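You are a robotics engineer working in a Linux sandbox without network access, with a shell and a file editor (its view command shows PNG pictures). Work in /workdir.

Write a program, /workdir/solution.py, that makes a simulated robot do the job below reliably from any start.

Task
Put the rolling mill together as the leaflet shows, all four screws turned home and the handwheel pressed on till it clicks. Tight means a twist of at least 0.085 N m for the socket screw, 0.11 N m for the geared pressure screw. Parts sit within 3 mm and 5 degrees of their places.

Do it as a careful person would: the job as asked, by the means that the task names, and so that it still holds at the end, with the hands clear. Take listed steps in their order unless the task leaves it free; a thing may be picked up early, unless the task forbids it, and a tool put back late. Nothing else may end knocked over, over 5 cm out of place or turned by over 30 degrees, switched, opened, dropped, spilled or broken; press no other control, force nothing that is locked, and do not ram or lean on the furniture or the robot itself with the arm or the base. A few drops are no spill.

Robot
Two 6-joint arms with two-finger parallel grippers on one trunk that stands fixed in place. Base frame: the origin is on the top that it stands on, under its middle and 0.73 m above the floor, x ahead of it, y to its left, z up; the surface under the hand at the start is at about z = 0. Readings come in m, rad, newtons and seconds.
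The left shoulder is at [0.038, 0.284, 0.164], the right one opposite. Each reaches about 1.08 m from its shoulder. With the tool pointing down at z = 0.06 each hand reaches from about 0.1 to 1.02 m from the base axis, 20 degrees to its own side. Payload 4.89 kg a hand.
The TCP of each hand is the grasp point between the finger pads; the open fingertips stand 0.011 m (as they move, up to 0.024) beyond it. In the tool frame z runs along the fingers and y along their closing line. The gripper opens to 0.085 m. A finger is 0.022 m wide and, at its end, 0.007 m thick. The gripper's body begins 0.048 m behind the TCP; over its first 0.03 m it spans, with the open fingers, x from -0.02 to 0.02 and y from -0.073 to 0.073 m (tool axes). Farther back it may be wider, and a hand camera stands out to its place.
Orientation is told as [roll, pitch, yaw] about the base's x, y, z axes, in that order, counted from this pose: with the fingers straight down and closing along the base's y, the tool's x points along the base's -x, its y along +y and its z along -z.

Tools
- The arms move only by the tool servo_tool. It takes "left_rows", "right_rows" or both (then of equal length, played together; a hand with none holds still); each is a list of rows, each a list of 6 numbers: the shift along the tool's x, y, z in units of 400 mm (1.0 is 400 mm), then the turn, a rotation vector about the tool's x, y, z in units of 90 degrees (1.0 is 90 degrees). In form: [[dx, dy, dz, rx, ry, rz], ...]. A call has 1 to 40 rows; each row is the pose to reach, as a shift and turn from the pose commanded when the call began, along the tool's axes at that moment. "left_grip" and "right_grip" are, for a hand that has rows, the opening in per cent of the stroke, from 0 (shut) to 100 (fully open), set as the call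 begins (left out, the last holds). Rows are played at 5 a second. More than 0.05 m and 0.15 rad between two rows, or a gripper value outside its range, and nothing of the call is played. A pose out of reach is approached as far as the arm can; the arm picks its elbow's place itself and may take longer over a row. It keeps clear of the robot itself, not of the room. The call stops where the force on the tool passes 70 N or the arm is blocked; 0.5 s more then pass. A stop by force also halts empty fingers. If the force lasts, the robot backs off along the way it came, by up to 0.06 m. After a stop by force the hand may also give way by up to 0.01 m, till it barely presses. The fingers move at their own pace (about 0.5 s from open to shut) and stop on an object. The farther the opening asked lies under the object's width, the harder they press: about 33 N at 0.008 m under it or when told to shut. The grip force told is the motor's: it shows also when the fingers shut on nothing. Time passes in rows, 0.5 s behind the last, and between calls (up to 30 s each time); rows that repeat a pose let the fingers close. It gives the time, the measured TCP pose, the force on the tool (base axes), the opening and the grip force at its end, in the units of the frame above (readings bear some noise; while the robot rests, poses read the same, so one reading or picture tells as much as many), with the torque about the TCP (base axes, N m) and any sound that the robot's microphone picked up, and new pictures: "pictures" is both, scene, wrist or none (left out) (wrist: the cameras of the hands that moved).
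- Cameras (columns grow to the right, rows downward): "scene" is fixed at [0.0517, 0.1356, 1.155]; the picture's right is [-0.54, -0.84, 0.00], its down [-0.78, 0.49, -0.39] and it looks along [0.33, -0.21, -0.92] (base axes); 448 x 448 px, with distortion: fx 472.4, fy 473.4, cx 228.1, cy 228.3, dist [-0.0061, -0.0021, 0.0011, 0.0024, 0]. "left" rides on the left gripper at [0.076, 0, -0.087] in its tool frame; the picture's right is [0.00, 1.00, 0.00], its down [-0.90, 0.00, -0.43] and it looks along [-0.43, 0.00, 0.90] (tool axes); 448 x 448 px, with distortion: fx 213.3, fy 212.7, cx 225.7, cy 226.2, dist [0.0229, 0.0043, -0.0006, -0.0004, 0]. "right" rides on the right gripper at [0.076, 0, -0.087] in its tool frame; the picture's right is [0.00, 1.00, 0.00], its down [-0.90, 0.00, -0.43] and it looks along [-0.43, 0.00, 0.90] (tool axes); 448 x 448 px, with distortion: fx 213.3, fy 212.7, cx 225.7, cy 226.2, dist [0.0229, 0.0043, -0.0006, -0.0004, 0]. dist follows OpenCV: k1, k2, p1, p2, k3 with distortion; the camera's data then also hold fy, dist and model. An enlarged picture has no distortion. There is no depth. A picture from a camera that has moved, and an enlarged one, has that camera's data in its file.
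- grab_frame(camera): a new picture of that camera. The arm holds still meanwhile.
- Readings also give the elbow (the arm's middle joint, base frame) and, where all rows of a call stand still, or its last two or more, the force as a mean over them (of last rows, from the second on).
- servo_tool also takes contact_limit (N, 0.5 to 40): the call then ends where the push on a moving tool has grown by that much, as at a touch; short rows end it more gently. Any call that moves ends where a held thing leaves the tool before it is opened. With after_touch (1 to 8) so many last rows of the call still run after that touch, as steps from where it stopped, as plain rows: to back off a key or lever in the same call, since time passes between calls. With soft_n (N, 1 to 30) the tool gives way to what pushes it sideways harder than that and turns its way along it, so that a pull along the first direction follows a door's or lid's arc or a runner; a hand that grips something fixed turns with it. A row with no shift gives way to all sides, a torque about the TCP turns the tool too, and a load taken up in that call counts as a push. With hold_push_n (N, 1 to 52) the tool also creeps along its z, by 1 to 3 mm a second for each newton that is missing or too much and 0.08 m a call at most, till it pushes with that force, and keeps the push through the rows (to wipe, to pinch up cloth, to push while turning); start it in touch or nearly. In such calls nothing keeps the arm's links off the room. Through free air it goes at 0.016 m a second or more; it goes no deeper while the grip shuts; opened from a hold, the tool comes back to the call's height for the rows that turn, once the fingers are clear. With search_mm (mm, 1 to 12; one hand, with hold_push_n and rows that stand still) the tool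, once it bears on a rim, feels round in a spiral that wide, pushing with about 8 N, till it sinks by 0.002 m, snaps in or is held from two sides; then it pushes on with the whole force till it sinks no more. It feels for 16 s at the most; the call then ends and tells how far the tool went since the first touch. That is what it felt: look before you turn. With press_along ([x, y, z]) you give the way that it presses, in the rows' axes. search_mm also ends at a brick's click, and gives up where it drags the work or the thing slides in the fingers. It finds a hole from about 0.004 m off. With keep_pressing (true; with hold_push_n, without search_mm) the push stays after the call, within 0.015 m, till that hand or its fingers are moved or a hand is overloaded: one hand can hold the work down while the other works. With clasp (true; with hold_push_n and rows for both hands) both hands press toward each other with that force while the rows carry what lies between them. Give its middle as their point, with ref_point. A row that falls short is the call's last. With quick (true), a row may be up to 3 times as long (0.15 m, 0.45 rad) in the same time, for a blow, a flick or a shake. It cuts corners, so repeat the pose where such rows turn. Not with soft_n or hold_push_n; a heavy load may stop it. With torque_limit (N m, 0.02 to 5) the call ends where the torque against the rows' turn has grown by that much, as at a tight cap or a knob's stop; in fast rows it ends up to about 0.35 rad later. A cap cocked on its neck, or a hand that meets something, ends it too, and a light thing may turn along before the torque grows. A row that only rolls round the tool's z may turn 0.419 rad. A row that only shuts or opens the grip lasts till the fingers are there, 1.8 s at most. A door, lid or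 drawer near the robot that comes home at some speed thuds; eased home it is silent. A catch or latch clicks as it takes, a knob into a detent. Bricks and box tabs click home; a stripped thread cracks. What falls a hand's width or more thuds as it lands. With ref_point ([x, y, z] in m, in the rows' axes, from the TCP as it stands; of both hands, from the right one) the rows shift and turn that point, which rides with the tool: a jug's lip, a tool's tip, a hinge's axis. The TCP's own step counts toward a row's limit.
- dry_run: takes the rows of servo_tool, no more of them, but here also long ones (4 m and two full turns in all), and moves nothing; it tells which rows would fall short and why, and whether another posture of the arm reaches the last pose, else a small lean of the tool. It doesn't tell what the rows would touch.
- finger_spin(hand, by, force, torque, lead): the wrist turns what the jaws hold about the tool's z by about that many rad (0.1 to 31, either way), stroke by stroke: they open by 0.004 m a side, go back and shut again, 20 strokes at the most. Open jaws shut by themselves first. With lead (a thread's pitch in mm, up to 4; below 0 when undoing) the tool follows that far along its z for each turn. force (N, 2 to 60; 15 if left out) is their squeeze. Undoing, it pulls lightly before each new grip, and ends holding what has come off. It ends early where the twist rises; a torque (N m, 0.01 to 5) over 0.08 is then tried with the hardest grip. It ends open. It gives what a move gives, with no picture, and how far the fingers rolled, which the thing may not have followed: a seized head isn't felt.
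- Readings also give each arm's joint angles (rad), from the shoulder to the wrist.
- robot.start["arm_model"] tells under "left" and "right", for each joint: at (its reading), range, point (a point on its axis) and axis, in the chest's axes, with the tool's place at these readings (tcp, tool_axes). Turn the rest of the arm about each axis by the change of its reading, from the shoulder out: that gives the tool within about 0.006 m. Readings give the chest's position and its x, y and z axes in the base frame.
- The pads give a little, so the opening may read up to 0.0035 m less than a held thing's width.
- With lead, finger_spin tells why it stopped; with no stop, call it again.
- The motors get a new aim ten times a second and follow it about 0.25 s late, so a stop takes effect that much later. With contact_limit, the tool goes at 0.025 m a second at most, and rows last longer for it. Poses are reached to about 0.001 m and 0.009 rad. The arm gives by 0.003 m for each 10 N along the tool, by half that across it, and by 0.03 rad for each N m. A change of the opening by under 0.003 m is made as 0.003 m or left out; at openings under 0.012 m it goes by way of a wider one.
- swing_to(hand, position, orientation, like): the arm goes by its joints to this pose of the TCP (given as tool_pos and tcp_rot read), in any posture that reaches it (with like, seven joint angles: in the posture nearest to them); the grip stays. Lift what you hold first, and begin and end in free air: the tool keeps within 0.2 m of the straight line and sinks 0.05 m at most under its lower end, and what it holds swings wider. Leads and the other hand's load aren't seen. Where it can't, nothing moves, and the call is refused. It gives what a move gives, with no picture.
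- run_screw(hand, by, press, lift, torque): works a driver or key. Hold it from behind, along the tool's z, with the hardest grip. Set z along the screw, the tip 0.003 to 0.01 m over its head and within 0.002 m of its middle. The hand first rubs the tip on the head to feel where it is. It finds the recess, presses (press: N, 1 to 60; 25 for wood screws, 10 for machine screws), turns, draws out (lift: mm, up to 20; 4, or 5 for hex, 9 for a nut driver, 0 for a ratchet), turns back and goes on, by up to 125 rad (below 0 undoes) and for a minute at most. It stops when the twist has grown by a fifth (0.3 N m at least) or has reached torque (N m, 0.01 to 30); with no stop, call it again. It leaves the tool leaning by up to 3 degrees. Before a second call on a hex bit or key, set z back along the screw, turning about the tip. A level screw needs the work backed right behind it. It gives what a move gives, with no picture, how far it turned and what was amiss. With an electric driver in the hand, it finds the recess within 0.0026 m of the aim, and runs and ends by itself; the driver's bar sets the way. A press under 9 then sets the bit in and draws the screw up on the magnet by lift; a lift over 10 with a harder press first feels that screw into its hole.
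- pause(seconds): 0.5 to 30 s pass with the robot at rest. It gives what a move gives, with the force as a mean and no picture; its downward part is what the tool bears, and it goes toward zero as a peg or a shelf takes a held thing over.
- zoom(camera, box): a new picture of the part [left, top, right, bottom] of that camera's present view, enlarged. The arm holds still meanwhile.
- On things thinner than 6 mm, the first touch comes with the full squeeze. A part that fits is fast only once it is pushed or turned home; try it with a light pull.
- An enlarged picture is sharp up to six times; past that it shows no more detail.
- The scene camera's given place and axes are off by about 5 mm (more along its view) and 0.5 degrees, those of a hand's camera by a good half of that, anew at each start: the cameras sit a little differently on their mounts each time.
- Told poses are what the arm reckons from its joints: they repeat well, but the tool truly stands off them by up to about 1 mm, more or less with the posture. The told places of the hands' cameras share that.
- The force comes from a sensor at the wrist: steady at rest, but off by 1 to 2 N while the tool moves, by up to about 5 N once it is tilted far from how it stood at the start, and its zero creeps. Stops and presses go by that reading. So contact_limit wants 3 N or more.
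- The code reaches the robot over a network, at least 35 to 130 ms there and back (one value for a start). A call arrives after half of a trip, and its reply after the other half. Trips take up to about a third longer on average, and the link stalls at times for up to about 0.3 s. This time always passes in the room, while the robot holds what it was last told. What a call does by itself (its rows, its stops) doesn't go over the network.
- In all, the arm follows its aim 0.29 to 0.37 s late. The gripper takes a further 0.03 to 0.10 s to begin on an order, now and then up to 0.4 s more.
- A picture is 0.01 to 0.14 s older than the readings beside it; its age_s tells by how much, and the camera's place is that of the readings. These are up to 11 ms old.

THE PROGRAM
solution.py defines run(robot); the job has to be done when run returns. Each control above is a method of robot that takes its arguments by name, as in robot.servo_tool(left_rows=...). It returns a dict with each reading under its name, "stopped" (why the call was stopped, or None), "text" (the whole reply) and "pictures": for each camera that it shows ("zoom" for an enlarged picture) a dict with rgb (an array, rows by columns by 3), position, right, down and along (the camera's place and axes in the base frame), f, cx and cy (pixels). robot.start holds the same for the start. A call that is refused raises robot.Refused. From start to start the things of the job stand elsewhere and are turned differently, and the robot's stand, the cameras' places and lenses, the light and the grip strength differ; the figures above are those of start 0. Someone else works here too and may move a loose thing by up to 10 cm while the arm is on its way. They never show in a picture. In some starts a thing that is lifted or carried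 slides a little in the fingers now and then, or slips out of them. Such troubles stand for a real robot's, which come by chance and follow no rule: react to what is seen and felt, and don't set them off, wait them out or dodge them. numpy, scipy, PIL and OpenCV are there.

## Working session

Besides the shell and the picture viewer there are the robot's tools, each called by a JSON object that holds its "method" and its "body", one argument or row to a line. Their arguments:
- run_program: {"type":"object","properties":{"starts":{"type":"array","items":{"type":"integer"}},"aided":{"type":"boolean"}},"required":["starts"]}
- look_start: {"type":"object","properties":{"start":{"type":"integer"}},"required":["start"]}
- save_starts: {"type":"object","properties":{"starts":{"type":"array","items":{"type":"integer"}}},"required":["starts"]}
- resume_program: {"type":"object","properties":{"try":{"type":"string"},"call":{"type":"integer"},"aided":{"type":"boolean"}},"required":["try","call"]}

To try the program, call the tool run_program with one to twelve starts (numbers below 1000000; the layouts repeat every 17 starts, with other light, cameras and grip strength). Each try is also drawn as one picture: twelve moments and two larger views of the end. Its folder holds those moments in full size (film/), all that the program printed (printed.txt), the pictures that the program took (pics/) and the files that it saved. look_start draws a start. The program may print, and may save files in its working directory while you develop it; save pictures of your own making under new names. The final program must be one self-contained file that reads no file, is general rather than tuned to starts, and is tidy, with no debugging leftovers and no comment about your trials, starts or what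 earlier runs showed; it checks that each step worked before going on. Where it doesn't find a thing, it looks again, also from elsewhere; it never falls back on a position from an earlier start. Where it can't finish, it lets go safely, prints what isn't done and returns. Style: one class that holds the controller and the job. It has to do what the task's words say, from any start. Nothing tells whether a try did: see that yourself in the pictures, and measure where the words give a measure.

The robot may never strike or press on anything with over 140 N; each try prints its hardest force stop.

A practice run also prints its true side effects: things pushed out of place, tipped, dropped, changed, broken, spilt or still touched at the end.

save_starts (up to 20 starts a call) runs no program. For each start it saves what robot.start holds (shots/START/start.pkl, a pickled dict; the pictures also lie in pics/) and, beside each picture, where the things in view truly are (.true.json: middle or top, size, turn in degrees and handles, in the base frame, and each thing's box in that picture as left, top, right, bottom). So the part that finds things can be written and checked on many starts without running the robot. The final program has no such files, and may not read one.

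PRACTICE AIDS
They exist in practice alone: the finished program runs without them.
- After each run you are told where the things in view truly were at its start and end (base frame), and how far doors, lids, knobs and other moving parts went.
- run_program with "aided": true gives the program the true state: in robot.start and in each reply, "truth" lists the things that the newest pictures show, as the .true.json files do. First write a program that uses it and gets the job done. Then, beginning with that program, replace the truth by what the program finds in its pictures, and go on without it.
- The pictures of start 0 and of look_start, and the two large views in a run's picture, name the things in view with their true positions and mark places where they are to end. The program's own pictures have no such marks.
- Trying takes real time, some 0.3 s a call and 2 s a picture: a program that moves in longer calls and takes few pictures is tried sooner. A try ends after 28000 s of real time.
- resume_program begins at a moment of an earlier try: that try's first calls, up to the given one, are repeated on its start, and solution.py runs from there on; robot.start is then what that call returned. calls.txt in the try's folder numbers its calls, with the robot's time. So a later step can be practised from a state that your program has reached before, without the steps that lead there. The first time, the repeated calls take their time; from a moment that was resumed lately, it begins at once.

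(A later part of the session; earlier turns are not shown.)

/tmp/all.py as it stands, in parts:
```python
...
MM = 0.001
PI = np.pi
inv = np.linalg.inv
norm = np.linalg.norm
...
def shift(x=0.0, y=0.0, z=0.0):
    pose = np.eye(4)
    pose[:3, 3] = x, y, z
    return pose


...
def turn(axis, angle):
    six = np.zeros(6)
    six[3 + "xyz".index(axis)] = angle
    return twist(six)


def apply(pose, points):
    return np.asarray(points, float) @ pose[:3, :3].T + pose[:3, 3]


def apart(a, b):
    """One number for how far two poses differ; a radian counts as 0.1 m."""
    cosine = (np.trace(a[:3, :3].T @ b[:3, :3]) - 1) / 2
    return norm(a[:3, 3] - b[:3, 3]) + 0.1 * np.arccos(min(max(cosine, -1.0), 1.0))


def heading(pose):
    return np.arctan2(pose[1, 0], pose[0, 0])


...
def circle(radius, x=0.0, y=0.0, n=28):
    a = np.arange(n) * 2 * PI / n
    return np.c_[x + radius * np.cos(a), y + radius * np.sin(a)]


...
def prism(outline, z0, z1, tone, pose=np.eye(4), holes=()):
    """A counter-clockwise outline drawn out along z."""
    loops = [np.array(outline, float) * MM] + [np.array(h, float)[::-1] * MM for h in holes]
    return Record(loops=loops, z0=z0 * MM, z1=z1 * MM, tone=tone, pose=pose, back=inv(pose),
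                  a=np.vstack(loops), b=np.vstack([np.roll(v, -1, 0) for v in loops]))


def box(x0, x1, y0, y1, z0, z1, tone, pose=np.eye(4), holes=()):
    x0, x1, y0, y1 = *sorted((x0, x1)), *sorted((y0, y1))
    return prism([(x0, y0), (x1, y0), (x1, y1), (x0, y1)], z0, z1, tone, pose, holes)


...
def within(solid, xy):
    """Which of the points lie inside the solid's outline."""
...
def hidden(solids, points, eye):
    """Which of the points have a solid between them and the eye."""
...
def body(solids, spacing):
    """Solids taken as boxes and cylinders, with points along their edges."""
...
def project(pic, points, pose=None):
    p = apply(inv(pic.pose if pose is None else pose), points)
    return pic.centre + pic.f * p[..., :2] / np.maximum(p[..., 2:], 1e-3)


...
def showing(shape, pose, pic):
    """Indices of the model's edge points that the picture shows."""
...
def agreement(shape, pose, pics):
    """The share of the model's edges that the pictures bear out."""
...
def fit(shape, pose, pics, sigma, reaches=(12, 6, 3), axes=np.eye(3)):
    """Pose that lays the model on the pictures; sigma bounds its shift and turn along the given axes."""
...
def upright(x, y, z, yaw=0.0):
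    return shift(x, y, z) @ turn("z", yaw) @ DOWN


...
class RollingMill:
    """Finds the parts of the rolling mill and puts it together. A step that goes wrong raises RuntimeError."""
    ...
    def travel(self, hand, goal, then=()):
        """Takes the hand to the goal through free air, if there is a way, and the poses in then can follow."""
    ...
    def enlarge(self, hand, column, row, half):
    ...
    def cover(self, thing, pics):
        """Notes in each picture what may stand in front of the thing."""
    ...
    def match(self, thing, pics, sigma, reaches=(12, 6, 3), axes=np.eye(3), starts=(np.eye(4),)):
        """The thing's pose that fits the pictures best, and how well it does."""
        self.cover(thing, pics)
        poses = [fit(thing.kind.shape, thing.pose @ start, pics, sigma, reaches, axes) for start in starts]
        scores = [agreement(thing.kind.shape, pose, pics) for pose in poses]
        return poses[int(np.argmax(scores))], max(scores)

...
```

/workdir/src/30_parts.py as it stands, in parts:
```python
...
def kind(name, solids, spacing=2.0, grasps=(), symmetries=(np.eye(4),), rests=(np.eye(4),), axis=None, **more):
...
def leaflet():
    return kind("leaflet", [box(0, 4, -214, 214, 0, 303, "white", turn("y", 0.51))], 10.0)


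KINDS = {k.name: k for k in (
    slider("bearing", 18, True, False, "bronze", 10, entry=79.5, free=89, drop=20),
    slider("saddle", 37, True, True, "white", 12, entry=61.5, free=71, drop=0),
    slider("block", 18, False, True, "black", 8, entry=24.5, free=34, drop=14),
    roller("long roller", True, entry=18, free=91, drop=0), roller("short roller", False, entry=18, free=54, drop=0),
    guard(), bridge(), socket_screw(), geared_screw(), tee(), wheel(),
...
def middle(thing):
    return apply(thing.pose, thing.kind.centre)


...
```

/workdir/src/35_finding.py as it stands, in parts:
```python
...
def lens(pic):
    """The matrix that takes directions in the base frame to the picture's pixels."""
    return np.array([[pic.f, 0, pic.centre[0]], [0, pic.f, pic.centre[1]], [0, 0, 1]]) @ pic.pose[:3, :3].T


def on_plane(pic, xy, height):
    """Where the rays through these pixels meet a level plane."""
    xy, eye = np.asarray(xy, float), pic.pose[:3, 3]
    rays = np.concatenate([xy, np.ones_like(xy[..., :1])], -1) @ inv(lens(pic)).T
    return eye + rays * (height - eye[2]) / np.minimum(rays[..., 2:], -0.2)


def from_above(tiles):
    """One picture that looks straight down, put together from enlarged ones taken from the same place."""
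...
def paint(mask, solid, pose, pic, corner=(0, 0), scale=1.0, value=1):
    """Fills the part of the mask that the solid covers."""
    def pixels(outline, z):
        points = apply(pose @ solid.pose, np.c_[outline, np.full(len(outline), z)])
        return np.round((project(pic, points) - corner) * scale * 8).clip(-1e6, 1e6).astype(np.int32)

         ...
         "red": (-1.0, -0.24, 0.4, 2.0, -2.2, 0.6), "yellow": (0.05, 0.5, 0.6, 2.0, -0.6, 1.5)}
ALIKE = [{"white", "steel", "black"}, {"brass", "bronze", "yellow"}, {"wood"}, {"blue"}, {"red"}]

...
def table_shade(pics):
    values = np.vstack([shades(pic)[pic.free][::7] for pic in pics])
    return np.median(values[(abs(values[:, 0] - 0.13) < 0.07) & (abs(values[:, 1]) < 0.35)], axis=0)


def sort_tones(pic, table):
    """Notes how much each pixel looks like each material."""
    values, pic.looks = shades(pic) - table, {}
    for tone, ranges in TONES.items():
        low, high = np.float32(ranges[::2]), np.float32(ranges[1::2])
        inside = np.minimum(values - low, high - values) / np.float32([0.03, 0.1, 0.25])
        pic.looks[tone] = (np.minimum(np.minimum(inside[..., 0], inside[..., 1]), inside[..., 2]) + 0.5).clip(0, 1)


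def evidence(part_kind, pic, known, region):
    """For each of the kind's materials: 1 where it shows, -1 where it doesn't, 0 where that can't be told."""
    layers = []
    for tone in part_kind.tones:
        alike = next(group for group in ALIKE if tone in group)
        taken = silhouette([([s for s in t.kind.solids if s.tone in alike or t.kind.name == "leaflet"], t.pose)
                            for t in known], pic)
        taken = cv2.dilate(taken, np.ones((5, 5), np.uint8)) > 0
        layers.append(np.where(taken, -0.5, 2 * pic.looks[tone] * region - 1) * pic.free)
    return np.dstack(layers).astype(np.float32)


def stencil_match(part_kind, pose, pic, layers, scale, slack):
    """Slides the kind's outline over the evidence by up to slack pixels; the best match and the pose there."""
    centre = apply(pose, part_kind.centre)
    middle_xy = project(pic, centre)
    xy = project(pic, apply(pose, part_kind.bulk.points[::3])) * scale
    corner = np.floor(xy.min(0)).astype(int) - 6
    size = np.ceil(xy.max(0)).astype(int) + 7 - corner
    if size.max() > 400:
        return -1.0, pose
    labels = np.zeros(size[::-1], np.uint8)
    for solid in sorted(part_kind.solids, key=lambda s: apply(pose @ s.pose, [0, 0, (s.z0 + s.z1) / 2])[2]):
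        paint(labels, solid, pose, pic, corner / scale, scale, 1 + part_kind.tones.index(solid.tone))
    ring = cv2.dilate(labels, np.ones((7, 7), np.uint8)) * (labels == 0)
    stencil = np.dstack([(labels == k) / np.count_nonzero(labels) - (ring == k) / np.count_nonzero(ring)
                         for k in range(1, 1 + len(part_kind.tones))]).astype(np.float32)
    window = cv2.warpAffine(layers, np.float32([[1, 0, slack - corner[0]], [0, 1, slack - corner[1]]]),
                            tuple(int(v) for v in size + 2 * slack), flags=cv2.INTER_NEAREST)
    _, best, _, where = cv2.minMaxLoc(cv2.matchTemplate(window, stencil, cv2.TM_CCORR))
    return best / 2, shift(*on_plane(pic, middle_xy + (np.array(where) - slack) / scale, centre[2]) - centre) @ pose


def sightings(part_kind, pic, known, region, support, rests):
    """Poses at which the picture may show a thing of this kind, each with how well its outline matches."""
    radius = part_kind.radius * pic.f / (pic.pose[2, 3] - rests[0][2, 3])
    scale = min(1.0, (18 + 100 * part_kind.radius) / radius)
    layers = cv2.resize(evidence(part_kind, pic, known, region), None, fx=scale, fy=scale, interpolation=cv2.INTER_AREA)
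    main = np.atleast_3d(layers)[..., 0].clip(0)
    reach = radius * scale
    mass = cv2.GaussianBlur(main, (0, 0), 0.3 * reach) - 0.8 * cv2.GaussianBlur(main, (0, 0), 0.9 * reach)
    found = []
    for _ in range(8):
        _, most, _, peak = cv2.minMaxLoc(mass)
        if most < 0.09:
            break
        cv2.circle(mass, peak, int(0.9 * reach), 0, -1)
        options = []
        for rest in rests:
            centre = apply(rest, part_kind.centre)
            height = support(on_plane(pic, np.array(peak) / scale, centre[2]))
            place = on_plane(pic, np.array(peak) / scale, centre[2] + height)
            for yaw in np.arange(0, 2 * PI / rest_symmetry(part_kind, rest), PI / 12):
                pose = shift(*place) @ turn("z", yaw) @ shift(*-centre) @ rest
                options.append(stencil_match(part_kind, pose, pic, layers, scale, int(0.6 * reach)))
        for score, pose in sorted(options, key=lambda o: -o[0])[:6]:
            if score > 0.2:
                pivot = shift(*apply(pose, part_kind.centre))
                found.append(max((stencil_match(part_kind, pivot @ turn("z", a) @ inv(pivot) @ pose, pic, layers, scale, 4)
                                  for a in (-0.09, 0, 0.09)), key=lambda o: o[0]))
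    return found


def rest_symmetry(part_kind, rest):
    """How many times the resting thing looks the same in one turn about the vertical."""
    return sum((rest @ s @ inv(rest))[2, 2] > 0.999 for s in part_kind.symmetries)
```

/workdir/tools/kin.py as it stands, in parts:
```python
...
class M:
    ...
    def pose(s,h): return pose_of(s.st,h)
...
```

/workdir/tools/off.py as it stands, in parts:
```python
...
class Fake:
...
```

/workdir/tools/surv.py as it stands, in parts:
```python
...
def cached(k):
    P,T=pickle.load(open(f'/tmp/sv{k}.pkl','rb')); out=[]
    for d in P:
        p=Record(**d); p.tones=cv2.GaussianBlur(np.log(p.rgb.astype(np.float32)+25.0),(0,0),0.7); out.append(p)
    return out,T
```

```bash
cd /workdir && cat tools/surv.py tools/dev.py tools/off.py; cat foot/survey.py; ls foot tools; cat lg.sh
```

```text
exec(open('/workdir/tools/off.py').read())
NAMES={'bronze bearing':'bearing','white nylon saddle':'saddle','black pressure block':'block','long roller':'long roller','short roller':'short roller','red gear guard':'guard','blue bridge':'bridge','geared tee handle':'tee','socket screw':'socket screw','geared pressure screw':'geared screw','black handwheel':'wheel','mill parts board':'board','roller rest':'rest'}
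def load(k):
    f=glob.glob(f'/workdir/runs/02[23]_start{k}/log.pkl')[0] if isinstance(k,int) else k
    log=pickle.load(open(f,'rb')); pics=[]; T={}
    for v in log:
        tiles=[]
        for raw,truth in v['tiles']:
            p=picture(raw); p.hand=v['hand']; p.own=[(jaws(v['width'],2.0),v['tool'])]; tiles.append(p)
            for t in truth or []: T[(t['name'],tuple(t['centre']))]=t
        pics.append(from_above(tiles))
    return pics,list(T.values())
def cached(k):
    P,T=pickle.load(open(f'/tmp/sv{k}.pkl','rb')); out=[]
    for d in P:
        p=Record(**d); p.tones=cv2.GaussianBlur(np.log(p.rgb.astype(np.float32)+25.0),(0,0),0.7); out.append(p)
    return out,T
"""development harness: logging, checkpoints, truth. Not part of the final program."""
import os,sys,pickle,time,json,traceback
import numpy as np, cv2
from PIL import Image
np.set_printoptions(precision=2,suppress=True,linewidth=200)
def attach(G):
    Base=G['RollingMill']; KINDS=G['KINDS']; untwist=G['untwist']; inv=np.linalg.inv; Record=G['Record']
    U=np.array([1000]*3+[180/np.pi]*3)
    def f6(P): return np.array2string(untwist(P)*U,precision=2,separator=' ')
    G['f6']=f6
    class Counted:
        def __init__(s,r,n=0): s._r=r; s.n=n; s.start=r.start; s.Refused=r.Refused
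        def __getattr__(s,k):
            f=getattr(s._r,k)
            def g(**kw):
                s.n+=1; s.last=f(**kw); return s.last
            return g
    class Pk(pickle.Pickler):
        def persistent_id(s,o):
            for k,v in KINDS.items():
                if o is v: return k
    class Up(pickle.Unpickler):
        def persistent_load(s,k): return KINDS[k]
    class Dev(Base):
        verbose=True; nv=0
        def __init__(s,robot,resume=None):
            s.logf=open('log.txt','w',buffering=1); s.t0=time.time(); os.makedirs('v',exist_ok=True)
            if resume:
                s.__dict__.update(Up(open(resume,'rb')).load()); s.robot=Counted(robot,s.ncall); s.readings.update(robot.start)
            else: super().__init__(Counted(robot))
        def log(s,*a): print(f"[{s.robot.n} t{s.readings['t']:.0f} r{time.time()-s.t0:.0f}]",*a,file=s.logf)
        def checkpoint(s,name):
            s.ncall=s.robot.n
            d={k:v for k,v in s.__dict__.items() if k not in('robot','logf','t0')}
            d['readings']={k:v for k,v in s.readings.items() if k!='pictures'}
            Pk(open(f'ck_{name}.pkl','wb')).dump(d); s.log('CHECKPOINT',name)
        def call(s,control,**kw):
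            r=super().call(control,**kw)
            h=kw.get('hand') or ('left' if 'left_rows' in kw else 'right')
            if control!='servo_tool' or r['stopped'] or 'hold_push_n' in kw or 'sound' in r['text'] or h+'_grip' in kw:
                extra={k:v for k,v in r.items() if not k.startswith(('left','right','chest')) and k not in('text','pictures','t','truth') and not k.startswith(('stopped in','hardest','stops so')) and v}
                if 'as much as was asked' in str(r['stopped']): extra['stopped']='touch'
                s.log(' call',control,h,{k:v for k,v in kw.items() if 'rows' not in k and k!='hand'},'w%.1f'%s.width(h),'F',np.array(r[h+'_ft_force']),'T',np.array(r[h+'_torque']),extra)
            return r
        def glide(s,hand,goal,limit=None,stride=0.02):
            d=np.linalg.norm(s.tool(hand)[:3,3]-goal[:3,3])*1000
            ok=super().glide(hand,goal,limit,stride)
            if s.verbose: s.log(' glide %.1f'%d,limit,ok,'err',f6(inv(goal)@s.tool(hand)),'F',np.array(s.readings[hand+'_ft_force']))
            return ok
        def shortfall(s,hand,path):
            r=super().shortfall(hand,path)
            if r: s.log('  dry',hand,str(r)[:130])
            return r
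        def travel(s,hand,goal,then=()):
            ok=super().travel(hand,goal,then)
            if s.verbose or not ok: s.log(' travel',hand,goal[:3,3]*1000,ok,'err',f6(inv(goal)@s.tool(hand)) if ok else '')
            return ok
        def draw(s,thing,pose,pics,tag):
            ims=[]
            for pic in pics:
                im=pic.rgb.copy(); sh=thing.kind.shape; i=G['showing'](sh,pose,pic)
                for x,y in G['project'](pic,G['apply'](pose,sh.points[i])): cv2.circle(im,(int(x*16),int(y*16)),14,(255,0,255),-1,cv2.LINE_AA,4)
                cv2.putText(im,f'{s.robot.n} {thing.kind.name} {tag}',(4,16),0,0.55,(255,255,0),1,cv2.LINE_AA); ims.append(im)
            s.nv+=1
            for k,im in enumerate(ims): Image.fromarray(im).save(f'v/{s.robot.n:04d}_{s.nv:03d}{"abcdefghij"[k%10]}.jpg',quality=90)
        def match(s,thing,pics,sigma,reaches=(12,6,3),axes=np.eye(3),starts=(np.eye(4),)):
            pose,score=super().match(thing,pics,sigma,reaches,axes,starts)
            A=np.eye(4); A[:3,:3]=axes; A[:3,3]=G['middle'](thing)
            s.log(' match',thing.kind.name,len(pics),'score %.2f'%score,'at',G['apply'](pose,thing.kind.centre)*1000,'moved',f6(inv(A)@pose@inv(thing.pose)@A))
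            s.draw(thing,pose,pics,'%.2f'%score)
            return pose,score
        def calibrate(s,hand):
            v,s.verbose=s.verbose,False
            pics=super().calibrate(hand); s.verbose=v
            s.log('calib',hand,len(pics),f6(s.cameras[hand].error),'frame',f6(s.frame.pose),np.array([G['agreement'](s.frame.kind.shape,s.frame.pose,[p]) for p in pics]))
            return pics
        def grip(s,part,c):
            s.log('grip',part.kind.name,c.hand,'cost %.2f'%c.cost,'open',c.opening,'tool z',c.tool[:3,2],'at',c.tool[:3,3]*1000)
            return super().grip(part,c)
        def insert(s,part,seat,c):
            r=super().insert(part,seat,c); s.log('inserted',part.kind.name,'left',r); return r
    return Dev
def start0(m,G):
    at,turn,K,Record=G['at'],G['turn'],G['KINDS'],G['Record']; d=np.radians
    def add(n,x,y,z,yaw,state='loose',post=np.eye(4)):
        t=Record(kind=K[n],pose=at(x,y,z)@turn('z',yaw)@post,state=state); m.things.append(t); return t
    m.wall=0.73; m.frame=add('frame',378,-80,0,0,'fixed'); add('rest',313.5,156,0,0.05,'fixed'); add('board',462,-295.5,0,0.017,'fixed'); add('key',464,-438,0,0.017,'fixed')
    add('leaflet',542,-117.5,0,0,'fixed'); add('leaflet',560,560,0,0,'fixed')
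    for n,x,y,a in (('bearing',157,-10,-71),('bearing',642,243,86),('saddle',504,103,-78),('saddle',551,254,110),('block',248,7,166),('block',476,-30,-135)): add(n,x,y,0,d(a+90))
    add('long roller',277.5,154,31,0.05); add('short roller',349.5,158,31,0.05); add('guard',456,237,0,1.807); add('bridge',196,-94,0,1.324)
    add('geared screw',310,-74,0,0); add('geared screw',491,-154,0,0)
    add('tee',397,-439,6,d(-169+90)); add('socket screw',216,-162.5,3,d(-60),post=turn('y',1.47)); add('socket screw',384.5,-336,9,d(69.6),post=turn('y',1.47))
    add('wheel',462,-295.5,53,0.017)
    return add
import sys,os,pickle,time
sys.path.insert(0,'/workdir/tools'); os.makedirs('/tmp/off',exist_ok=True)
import glob
open('/tmp/all.py','w').write(''.join(open(f).read() for f in sorted(glob.glob('/workdir/src/[0-9]*.py'))))
exec(compile(open('/tmp/all.py').read(),'/tmp/all.py','exec'))
import dev
from dev import Image
class Fake:
    Refused=ValueError
    def __init__(s,k=0): s.start=pickle.load(open(f'/workdir/shots/{k}/start.pkl','rb'))
    def dry_run(s,**kw): return {}
Dev=dev.attach(globals())
def new(k=0,resume=None):
    os.chdir('/tmp/off'); return Dev(Fake(k),resume)


def run(robot):
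    import sys, traceback, pickle
    sys.path.insert(0, '/workdir/tools')
    import dev
    m = dev.attach(globals())(robot)
    log = []
    try:
        for k, y in enumerate((-0.85, -0.6, -0.35, -0.1, 0.15, 0.4)):
            h = HANDS[y < 0]
            ok = m.travel(h, upright((0.33, 0.46)[k % 2], y, 0.45))
            tiles = []
            for t in (0, 124):
                for l in (20, 154, 288):
                    r = m.robot.zoom(camera=h, box=[l, t, l + 140, t + 140])
                    tiles.append((r['pictures']['zoom'], r.get('truth')))
            log.append(dict(ok=ok, hand=h, tool=m.tool(h), tiles=tiles, width=m.width(h)))
        pickle.dump(log, open('log.pkl', 'wb')); m.log('done')
    except Exception:
        traceback.print_exc(file=m.logf); print('failed')
foot:
a.py
b.py
survey.py

tools:
__pycache__
base0.py
dev.py
kin.py
meas.py
mont.py
off.py
showlog.py
surv.py
#!/bin/bash
# condensed log of the newest run (or $1)
R=${1:-$(ls -d /workdir/runs/* | tail -1)}; grep -v -e "travel.*True" -e "glide.*None True" -e "glide.* 10 True" -e "glide.* 6 True" -e "_grip': [1-9]" -e "'stopped': 'touch'" $R/log.txt | cut -c1-${2:-230}
```

```bash
cd /workdir && ls /tmp/sv*.pkl | wc -l; cat > /tmp/a.py <<'E'
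exec(open('/workdir/tools/surv.py').read())
P,T=cached(4)
for p in P: print(p.rgb.shape,p.pose[:3,3].round(3),p.centre.round(1))
for t in T: print(t['name'],np.round(np.array(t['centre'])*1000),t.get('yaw'),t.get('tilt'),t['size'])
Image.fromarray(P[2].rgb).save('/workdir/v/a.png')
E
python /tmp/a.py
```

```text
17
(1300, 708, 3) [ 0.25 -0.85  0.54] [239.4 650. ]
(1300, 709, 3) [ 0.38 -0.6   0.54] [241.7 650. ]
(1300, 710, 3) [ 0.25 -0.35  0.54] [240.8 650. ]
(1300, 710, 3) [ 0.38 -0.1   0.54] [241.8 650. ]
(1300, 708, 3) [0.25 0.15 0.54] [239.6 650. ]
(1300, 708, 3) [0.38 0.4  0.54] [240.2 650. ]
bronze bearing [466. 149.   9.] -58.0 0 [0.031, 0.034, 0.018]
bronze bearing [571. -56.   9.] -153.0 0 [0.031, 0.034, 0.018]
white nylon saddle [ 73. -62.  19.] -111.0 0 [0.031, 0.034, 0.037]
white nylon saddle [489.  27.  19.] -42.0 0 [0.031, 0.034, 0.037]
black pressure block [644. -42.   9.] 2.0 0 [0.031, 0.034, 0.018]
black pressure block [579.  23.   9.] -91.0 0 [0.031, 0.034, 0.018]
long roller [306. -37.  31.] -174.0 90 [0.036, 0.036, 0.164]
short roller [377. -19.  31.] -174.0 90 [0.036, 0.036, 0.143]
red gear guard [ 487. -178.   59.] 101.0 0 [0.026, 0.054, 0.118]
blue bridge [ 224. -237.   20.] -17.0 0 [0.112, 0.072, 0.04]
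geared tee handle [ 114. -542.   21.] 180.0 0 [0.07, 0.045, 0.042]
socket screw [ 514. -408.   10.] -73.0 83 [0.01, 0.01, 0.026]
socket screw [ 486. -402.    7.] 67.0 65 [0.01, 0.01, 0.026]
geared pressure screw [ 235. -382.   21.] -101.0 0 [0.045, 0.045, 0.042]
geared pressure screw [ 459. -556.   27.] 108.0 0 [0.045, 0.045, 0.042]
black handwheel [ 481. -480.   53.] 0.0 90 [0.094, 0.094, 0.02]
```

View /workdir/v/a.png

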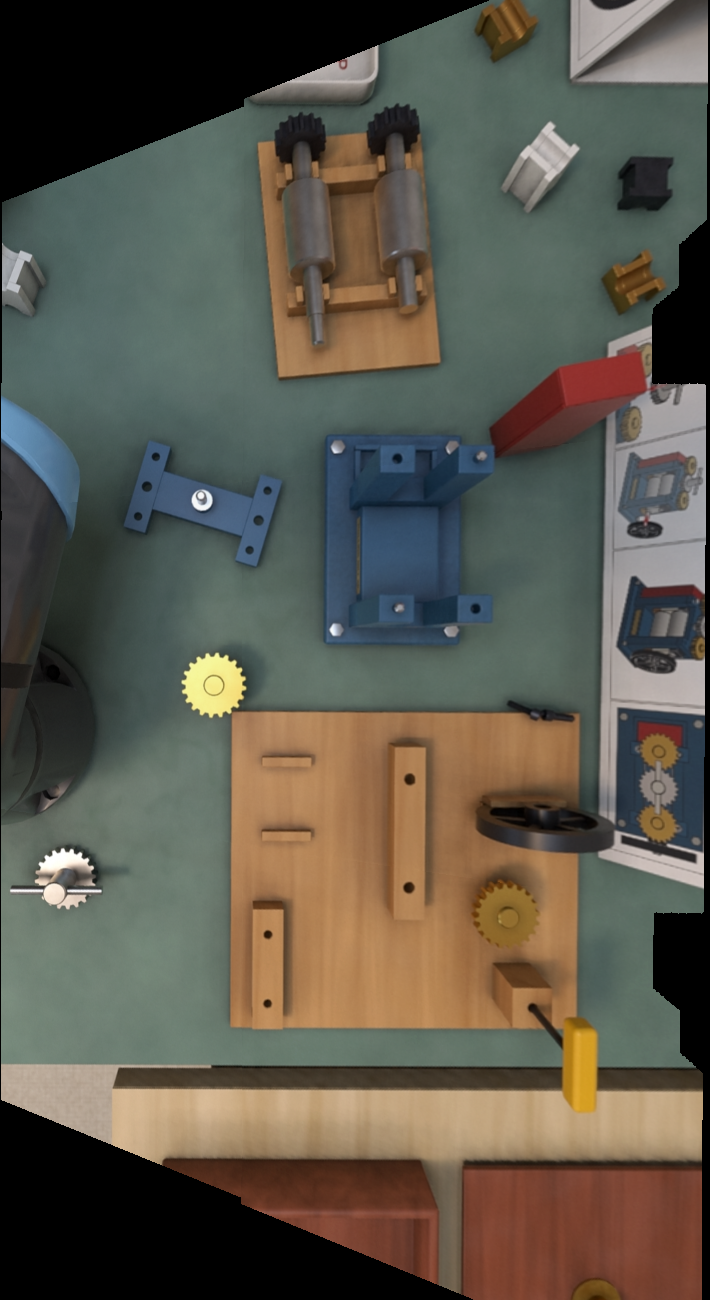

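View /workdir/start0/pics/000_scene.png

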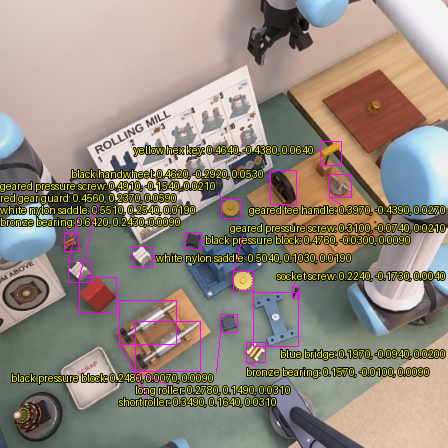

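```bash
cd /workdir && cat > /tmp/a.py <<'E'
exec(open('/workdir/tools/surv.py').read())
ims=[]
for k,i in ((4,3),(4,5),(9,1),(9,3),(9,5)):
    P,T=cached(k); ims.append(cv2.resize(P[i].rgb[:,:700],None,fx=0.5,fy=0.5,interpolation=cv2.INTER_AREA))
Image.fromarray(np.hstack(ims)).save('/workdir/v/a.png')
E
python /tmp/a.py
```

```text
(no output)
```

View /workdir/v/a.png

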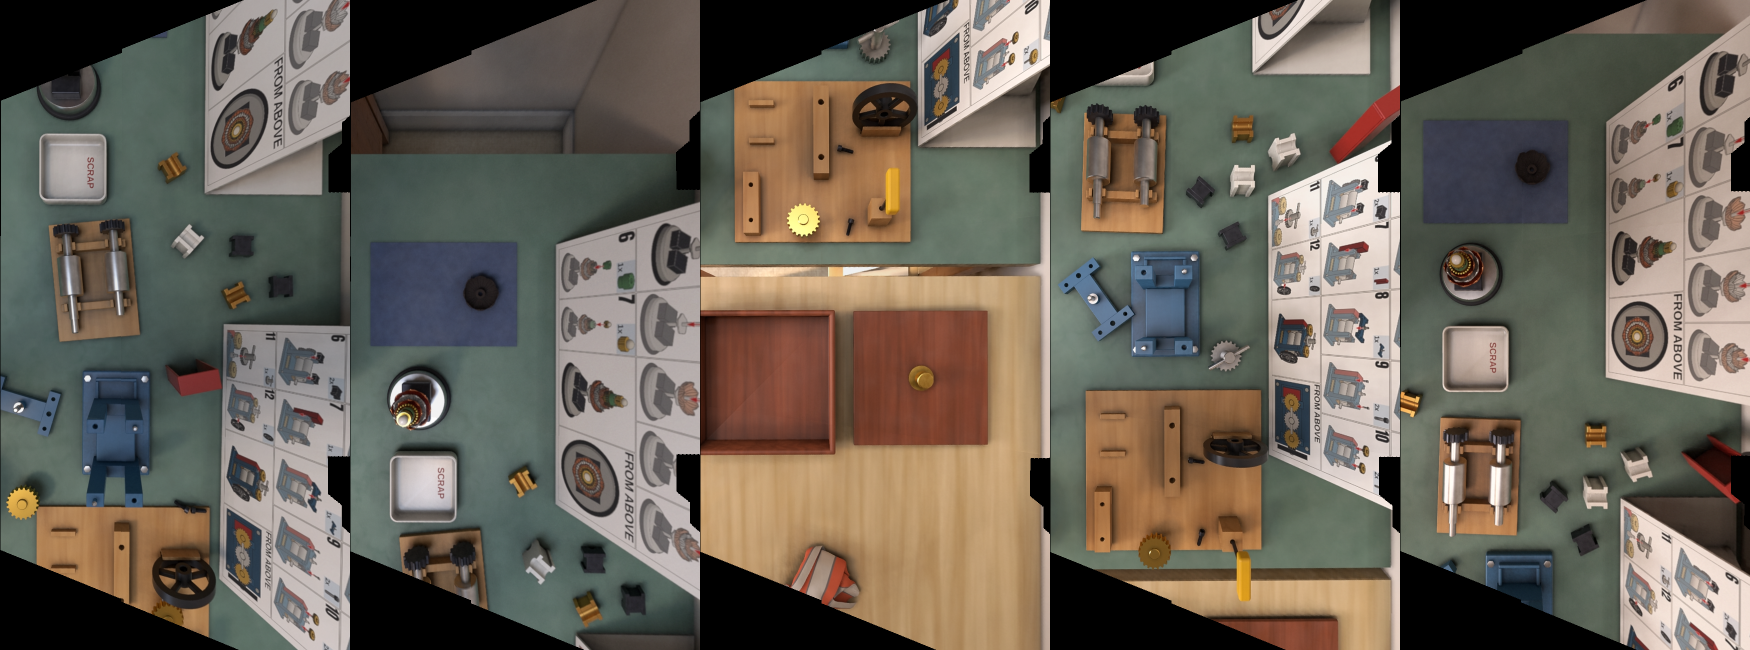

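```bash
cd /workdir && python - <<'E'
import re
s=open('src/35_finding.py').read()
s=s.replace('''        pic.looks[tone] = (np.minimum(np.minimum(inside[..., 0], inside[..., 1]), inside[..., 2]) + 0.5).clip(0, 1)
''','''        pic.looks[tone] = (np.minimum(np.minimum(inside[..., 0], inside[..., 1]), inside[..., 2]) + 0.5).clip(0, 1)
    glare = pic.rgb[..., 1] > 235
    pic.looks["table"][glare] = 0
    pic.looks["brass"][glare & (values[..., 1] > 0.3)] = 1


def cell_to_pixel(pic, height=0.0):
    """The matrix that takes the cells of the table's plan, at this height, to the picture's pixels."""
    return lens(pic) @ np.column_stack([CELL * X, CELL * Y, np.r_[PLAN_CORNER, height] - pic.pose[:3, 3]])


def on_plan(pics, layer):
    """A plan of the table with the most that any picture's layer shows in each cell."""
    return np.max([cv2.warpPerspective(np.float32(layer(pic) * pic.free), cell_to_pixel(pic), PLAN_SIZE,
                                       flags=cv2.INTER_LINEAR | cv2.WARP_INVERSE_MAP) for pic in pics], axis=0)
''')
s=s.replace('''ALIKE = [''','''CELL, PLAN_CORNER, PLAN_SIZE = 0.003, np.array([-0.06, -1.2]), (320, 720)
ALIKE = [''')
open('src/35_finding.py','w').write(s)
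E
cat > /tmp/a.py <<'E'
exec(open('/workdir/tools/surv.py').read())
ims=[]
for k in range(17):
    P,T=cached(k); tb=table_shade(P)
    for p in P: sort_tones(p,tb)
    bare=on_plan(P,lambda p:p.looks['table']); seen=on_plan(P,lambda p:1)
    im=np.dstack([bare*255,bare*255,np.maximum(bare*255,(1-seen)*150)]).astype(np.uint8)[::-1]
    ims.append(cv2.resize(im,None,fx=0.62,fy=0.62,interpolation=cv2.INTER_AREA))
ims.append(ims[0]*0)
Image.fromarray(np.vstack([np.hstack(ims[:9]),np.hstack(ims[9:])])).save('/workdir/v/a.png')
E
time python /tmp/a.py
```

```text
real	0m29.001s
user	0m28.423s
sys	0m0.852s
```

View /workdir/v/a.png

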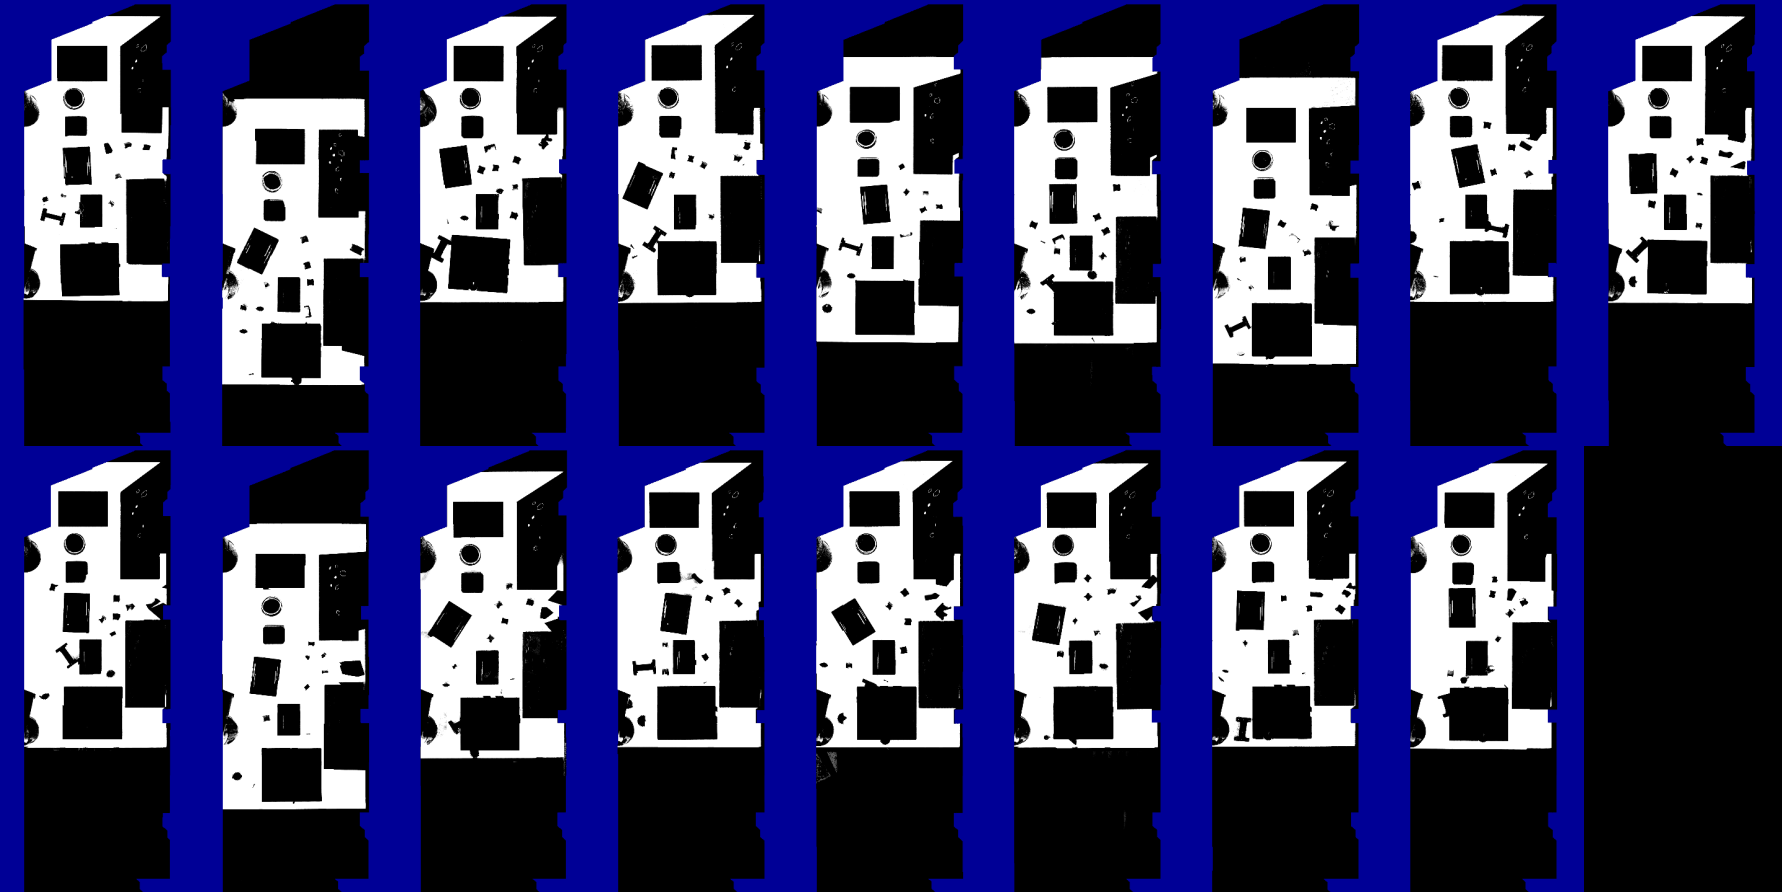

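```bash
cd /workdir && python - <<'E'
s=open('src/30_parts.py').read()
s=s.replace('''    return kind("leaflet", [box(0, 4, -214, 214, 0, 303, "white", turn("y", 0.51))], 10.0)
''','''    sheet = kind("leaflet", [box(0, 4, -214, 214, 0, 303, "white", turn("y", 0.51))], 10.0)
    sheet.bulk = body([box(0, 130, -214, 214, 0, 303, "white", turn("y", 0.51))], 10)
    return sheet


def clutter(length, breadth):
    """Room to keep clear of around a thing that has no part in the job."""
    return kind("clutter", [box(-length / 2, length / 2, -breadth / 2, breadth / 2, 0, 32, "any"),
                            box(-length / 4, length / 4, -breadth / 4, breadth / 4, 32, 105, "any")], 20.0)
''')
open('src/30_parts.py','w').write(s)
s=open('src/35_finding.py').read()
s=s.replace('''def evidence(part_kind, pic, known, region):''','''def table_outline(bare):
    """Corners of the table top, from the plan of where it lies bare."""
    solid = cv2.morphologyEx(np.uint8(bare > 0.5), cv2.MORPH_OPEN, np.ones((3, 3), np.uint8))
    _, labels, stats, _ = cv2.connectedComponentsWithStats(solid)
    large = 1 + np.flatnonzero(stats[1:, cv2.CC_STAT_AREA] > 0.1 * stats[1:, cv2.CC_STAT_AREA].max())
    cells = np.argwhere(np.isin(labels, large))[:, ::-1]
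    return PLAN_CORNER + CELL * cv2.boxPoints(cv2.minAreaRect(np.float32(cells)))


def leaflet_places(paper):
    """Poses of the leaflets, from a plan that is 1 where paper may lie and -1 where it doesn't."""
    half, rim = round(0.214 / CELL), 6
    stencil = np.full((2 * (half + rim), 3 * rim), -1.0, np.float32)
    stencil[rim:-rim, rim:] = 0.5
    score = cv2.matchTemplate(np.float32(paper), stencil / np.abs(stencil).sum(), cv2.TM_CCORR)
    places = []
    while score.max() > 0.6:
        row, column = np.unravel_index(score.argmax(), score.shape)
        score[max(row - 2 * half, 0):row + 2 * half] = 0
        places.append(shift(*PLAN_CORNER + CELL * (np.array([column, row + half]) + rim - 0.5)))
    return places


def evidence(part_kind, pic, known):''')
s=s.replace("2 * pic.looks[tone] * region - 1","2 * pic.looks[tone] * pic.region - 1")
i=s.index('def sightings'); j=s.index('def rest_symmetry')
s=s[:i]+'''def sightings(part_kind, pic, support, rests):
    """Poses at which the picture may show a thing of this kind, each with how well its outline matches."""
    main, found = np.atleast_3d(pic.layers)[..., 0].clip(0), []
    reach = part_kind.radius * pic.f / pic.pose[2, 3] * pic.scale
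    mass = cv2.GaussianBlur(main, (0, 0), 0.3 * reach) - 0.8 * cv2.GaussianBlur(main, (0, 0), 0.9 * reach)
    for _ in range(8):
        _, most, _, peak = cv2.minMaxLoc(mass)
        if most < 0.09:
            break
        cv2.circle(mass, peak, int(0.9 * reach), 0, -1)
        options = []
        for rest in rests:
            centre = apply(rest, part_kind.centre)
            height = support(on_plane(pic, np.array(peak) / pic.scale, centre[2]))
            place = on_plane(pic, np.array(peak) / pic.scale, centre[2] + height)
            for yaw in np.arange(0, 2 * PI / rest_symmetry(part_kind, rest) - 0.01, PI / 12):
                pose = shift(*place) @ turn("z", yaw) @ shift(*-centre) @ rest
                options.append(stencil_match(part_kind, pose, pic, int(0.6 * reach)))
        for score, pose in sorted(options, key=lambda o: -o[0])[:6]:
            if score > 0.2:
                pivot = shift(*apply(pose, part_kind.centre))
                found.append(max((stencil_match(part_kind, pivot @ turn("z", a) @ inv(pivot) @ pose, pic, 4)
                                  for a in (-0.09, 0, 0.09)), key=lambda o: o[0]))
    return found


def difference(part_kind, a, b):
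    """How far two poses of a thing differ, its symmetries aside."""
    centred = shift(*part_kind.centre)
    return min(apart(a @ centred, b @ symmetry @ centred) for symmetry in part_kind.symmetries)


'''+s[j:]
s=s.replace('''def evidence(part_kind, pic, known):
    """For each of the kind's materials: 1 where it shows, -1 where it doesn't, 0 where that can't be told."""''','''def weigh_evidence(part_kind, pic, known):
    """Notes for each of the kind's materials 1 where it shows, -1 where it doesn't, 0 where that can't be told."""''')
s=s.replace('''    return np.dstack(layers).astype(np.float32)
''','''    pic.scale = min(1.0, (18 + 100 * part_kind.radius) * pic.pose[2, 3] / (part_kind.radius * pic.f))
    pic.layers = cv2.resize(np.float32(np.dstack(layers)), None, fx=pic.scale, fy=pic.scale, interpolation=cv2.INTER_AREA)
''')
s=s.replace('def stencil_match(part_kind, pose, pic, layers, scale, slack):','def stencil_match(part_kind, pose, pic, slack):')
s=s.replace('''    centre = apply(pose, part_kind.centre)
    middle_xy''','''    centre, scale = apply(pose, part_kind.centre), pic.scale
    middle_xy''')
s=s.replace("cv2.warpAffine(layers,","cv2.warpAffine(pic.layers,")
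open('src/35_finding.py','w').write(s)
open('src/65_survey.py','w').write('''    # ------------------------------------------------------------ finding things

    def overview(self, hand, x, y):
        """A picture of the table from high above this point, or None if the hand can't get there."""
        if not self.travel(hand, upright(x, y, 0.45)):
            return None
        return from_above([self.enlarge(hand, column, row, 70) for row in (70, 194) for column in (90, 224, 358)])

    def add(self, part_kind, pose, state):
        self.things.append(Record(kind=part_kind, pose=pose, state=state))
        return self.things[-1]

    def support(self, point):
        """The height of what a loose part lies on at this point."""
        for thing in self.things:
            if thing.kind.name in ("board", "rest") and within(thing.kind.solids[0], apply(inv(thing.pose), [point])[:, :2]):
                return self.table + 6 * MM
        return self.table

    def mark_table(self, pic):
        """Notes which of the picture's pixels can show something that stands on the table."""
        mask = np.zeros(pic.rgb.shape[:2], np.uint8)
        paint(mask, prism(self.outline / MM, 0, 60, "any"), np.eye(4), pic)
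        pic.region = cv2.dilate(mask, np.ones((25, 25), np.uint8))

    def find(self, part_kind, pics, count, rests=None, support=None):
        """Up to count poses at which the pictures show things of this kind that aren't known yet."""
        for pic in pics:
            weigh_evidence(part_kind, pic, [t for t in self.things if t.state != "lost"])
        hints = [(score, pose, pic) for pic in pics
                 for score, pose in sightings(part_kind, pic, support or self.support, rests or part_kind.rests)]
        tried, rated = [], []
        for _, pose, source in sorted(hints, key=lambda hint: -hint[0]):
            if len(tried) < 8 * count and all(difference(part_kind, pose, other) > 0.025 for other in tried):
                tried.append(pose)
                rated.append(self.rate(Record(kind=part_kind, pose=pose), source, pics))
        found = []
        for score, pose in sorted(rated, key=lambda r: -r[0]):
            if all(norm(apply(pose, part_kind.centre) - apply(other, part_kind.centre)) > 0.7 * part_kind.radius
                   for _, other in found):
                found.append((score, pose))
        return found

    def rate(self, thing, source, pics):
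        """Fits a sighted thing to the pictures that show it; how well they bear it out, and its pose."""
        def shows(pic):
            column, row = project(pic, middle(thing)).astype(int)
            return 0 <= row < len(pic.free) and 0 <= column < len(pic.free[0]) and pic.free[row, column] \\
                and not any(hidden(solids, apply(inv(pose), [middle(thing)]), apply(inv(pose), pic.pose[:3, 3]))[0]
                            for solids, pose in pic.covers)

        self.cover(thing, pics)
        views = sorted((p for p in pics if p is source or shows(p)), key=lambda p: norm(p.pose[:3, 3] - middle(thing)))[:3]
        shape, scores = thing.kind.shape, []
        pose = fit(shape, thing.pose, [source], [0.003, 0.003, 0, 0, 0, 0.1], (5, 3))
        for pic in views:
            outline, there = stencil_match(thing.kind, pose, pic, 2 + int(8 * pic.scale))
            there = fit(shape, there, [pic], [0.002, 0.002, 0, 0, 0, 0.02], (4, 3))
            scores.append((outline, agreement(shape, there, [pic])))
        thing.detail = np.array(scores)
        return np.sum(scores) / (2 * len(scores) + 0.5), pose

    def take_stock(self, pics):
        """Finds the table, the things on it and the parts of the mill in the overviews."""
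        self.shade = table_shade(pics)
        for pic in pics:
            sort_tones(pic, self.shade)
        self.bare = on_plan(pics, lambda pic: pic.looks["table"])
        self.outline = table_outline(self.bare)
        self.wall = np.sort(self.outline[:, 0])[2] - 0.01
        for pic in pics:
            self.mark_table(pic)
        paper = on_plan(pics, lambda pic: 1) * (1 - 2 * np.maximum(self.bare, on_plan(pics, lambda pic: pic.looks["wood"])))
        for pose in leaflet_places(paper):
            sheet = self.add(KINDS["leaflet"], pose, "fixed")
            sheet.pose = self.match(sheet, pics, [0.005, 0.005, 0, 0, 0, 0.03], (8, 4))[0]

''')
E
cat > tools/det.py <<'E'
exec(open('/workdir/tools/surv.py').read())
def stock(k):
    P,T=cached(k); m=RollingMill(Fake(0)); m.take_stock(P); return m,P,T
E
cat > /tmp/a.py <<'E'
exec(open('/workdir/tools/det.py').read())
for k in range(0,17,2):
    m,P,T=stock(k); t0=time.time()
    print(k,'wall %.3f'%m.wall,m.outline.min(0),m.outline.max(0),[(t.pose[:2,3]*1000).round().tolist()+[round(np.degrees(heading(t.pose)),1)] for t in m.things])
    for n in ('frame','board','rest'):
        f=m.find(KINDS[n],P,1)
        print('   ',n,[(round(s,2),(p[:2,3]*1000).round().tolist(),round(np.degrees(heading(p)),1)) for s,p in f[:3]],'%.1f'%(time.time()-t0))
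        if f: m.add(KINDS[n],f[0][1],'fixed')
E
time python /tmp/a.py 2>&1 | sed 's/np.float64//g'
```

```text
0 wall 0.743 [ 0.06 -0.5 ] [0.75 0.88] [[521.0, 532.0, (0.0)], [550.0, -116.0, (0.2)]]
    frame [((0.64), [377.0, -76.0], (-0.5))] 2.6
    board [((0.58), [462.0, -288.0], (0.7))] 4.1
    rest [((0.52), [314.0, 162.0], (2.3))] 5.3
2 wall 0.737 [ 0.06 -0.5 ] [0.75 0.88] [[522.0, 523.0, (-0.1)], [552.0, -116.0, (0.1)]]
    frame [((0.65), [380.0, -81.0], (-0.0))] 2.2
    board [((0.52), [438.0, -275.0], (-5.7))] 4.3
    rest [((0.47), [226.0, 155.0], (8.0))] 5.4
4 wall 0.738 [ 0.05 -0.7 ] [0.75 0.68] [[526.0, 331.0, (-0.7)], [553.0, -322.0, (-1.0)]]
    frame [((0.59), [376.0, -276.0], (-0.6))] 2.5
    board [((0.51), [470.0, -477.0], (-1.2))] 4.1
    rest [((0.46), [341.0, -23.0], (5.1))] 5.2
6 wall 0.743 [ 0.06 -0.8 ] [0.75 0.58] [[524.0, 225.0, (0.0)], [550.0, -397.0, (-0.0)]]
    frame [((0.66), [380.0, -382.0], (-0.1)), ((0.29), [276.0, 334.0], (-0.1))] 3.1
    board [((0.49), [481.0, -582.0], (-0.1))] 4.6
    rest [((0.45), [259.0, -143.0], (-6.4))] 5.7
8 wall 0.740 [ 0.06 -0.51] [0.75 0.88] [[550.0, -106.0, (-0.4)], [527.0, 522.0, (-0.6)]]
    frame [((0.64), [380.0, -84.0], (-0.1))] 2.3
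    board [((0.52), [475.0, -279.0], (-0.9))] 3.9
    rest [((0.46), [226.0, 123.0], (1.7))] 5.3
10 wall 0.740 [ 0.06 -0.8 ] [0.75 0.58] [[522.0, 231.0, (-0.8)], [547.0, -410.0, (0.2)]]
    frame [((0.63), [377.0, -377.0], (0.4))] 2.8
    board [((0.5), [301.0, -687.0], (-179.7))] 4.3
    rest [((0.46), [264.0, -149.0], (-6.7))] 5.6
12 wall 0.734 [ 0.05 -0.5 ] [0.74 0.88] [[546.0, -99.0, (0.2)], [510.0, 524.0, (0.2)]]
    frame [((0.66), [376.0, -78.0], (0.1))] 2.1
    board [((0.54), [478.0, -276.0], (0.1))] 3.6
    rest [((0.5), [339.0, 152.0], (-8.1))] 4.8
14 wall 0.734 [ 0.05 -0.5 ] [0.75 0.87] [[515.0, 523.0, (0.3)], [550.0, -104.0, (-0.3)]]
    frame [((0.63), [378.0, -78.0], (0.2))] 2.7
    board [((0.52), [479.0, -279.0], (0.1))] 4.2
    rest [((0.42), [224.0, 98.0], (-10.1))] 5.2
16 wall 0.737 [ 0.06 -0.51] [0.75 0.87] [[528.0, 520.0, (-1.3)], [549.0, -105.0, (0.1)]]
    frame [((0.6), [376.0, -81.0], (-0.1))] 3.0
    board [((0.49), [472.0, -280.0], (0.2))] 4.5
    rest [((0.47), [306.0, 178.0], (0.4))] 5.8
real	1m8.704s
user	1m7.638s
sys	0m1.261s
```

```bash
cd /workdir && cat >> tools/det.py <<'E'
def overlay(m,p,things=None):
    im=p.rgb.copy()
    for t in things or m.things:
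        if t.kind.name=='clutter': p.covers=[]
        else: m.cover(t,[p])
        i=showing(t.kind.shape,t.pose,p)
        for x,y in project(p,apply(t.pose,t.kind.shape.points[i])): cv2.circle(im,(int(x*16),int(y*16)),11,(255,0,255),-1,cv2.LINE_AA,4)
    return im
def nearest(T,n,pose):
    c=apply(pose,KINDS[n].centre); L=[(np.linalg.norm(np.array(t['centre'])-c),t) for t in T if NAMES.get(t['name'])==n]
    return min(L,key=lambda x:x[0]) if L else (9,None)
E
cat > /tmp/a.py <<'E'
exec(open('/workdir/tools/det.py').read())
m,P,T=stock(10)
f=m.find(KINDS['frame'],P,1); m.add(KINDS['frame'],f[0][1],'fixed')
R=m.rate
def rate(th,src,pics):
    r=R(th,src,pics); print('%.2f'%r[0],(r[1][:2,3]*1000).round(),round(np.degrees(heading(r[1])),1),th.detail.T.round(2).tolist()); return r
m.rate=rate
f=m.find(KINDS['board'],P,1); m.add(KINDS['board'],f[0][1],'fixed')
Image.fromarray(np.hstack([overlay(m,P[i])[150:1150] for i in (1,3)])).save('/workdir/v/a.png')
E
time python /tmp/a.py 2>&1 | sed 's/np.float64//g'
```

```text
0.49 [ 479. -578.] 0.1 [[0.79, 0.77, 0.73], [0.18, 0.33, 0.41]]
0.50 [ 301. -687.] -179.7 [[0.78, 0.77, 0.73], [0.36, 0.25, 0.36]]
0.33 [ 462. -556.] 9.0 [[0.63, 0.6, 0.56], [0.12, 0.12, 0.13]]
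0.32 [ 304. -692.] -171.6 [[0.64, 0.62, 0.57], [0.07, 0.09, 0.09]]
0.29 [ 317. -541.] 94.7 [[0.54, 0.6, 0.51], [0.09, 0.11, 0.07]]
0.29 [ 442. -709.] -85.0 [[0.53, 0.59, 0.5], [0.08, 0.09, 0.08]]
0.24 [ 478. -656.] -5.4 [[0.46, 0.47, 0.31], [0.1, 0.13, 0.09]]
0.24 [ 290. -751.] 175.6 [[0.47, 0.47, 0.32], [0.09, 0.11, 0.1]]
real	0m8.205s
user	0m7.794s
sys	0m0.531s
```

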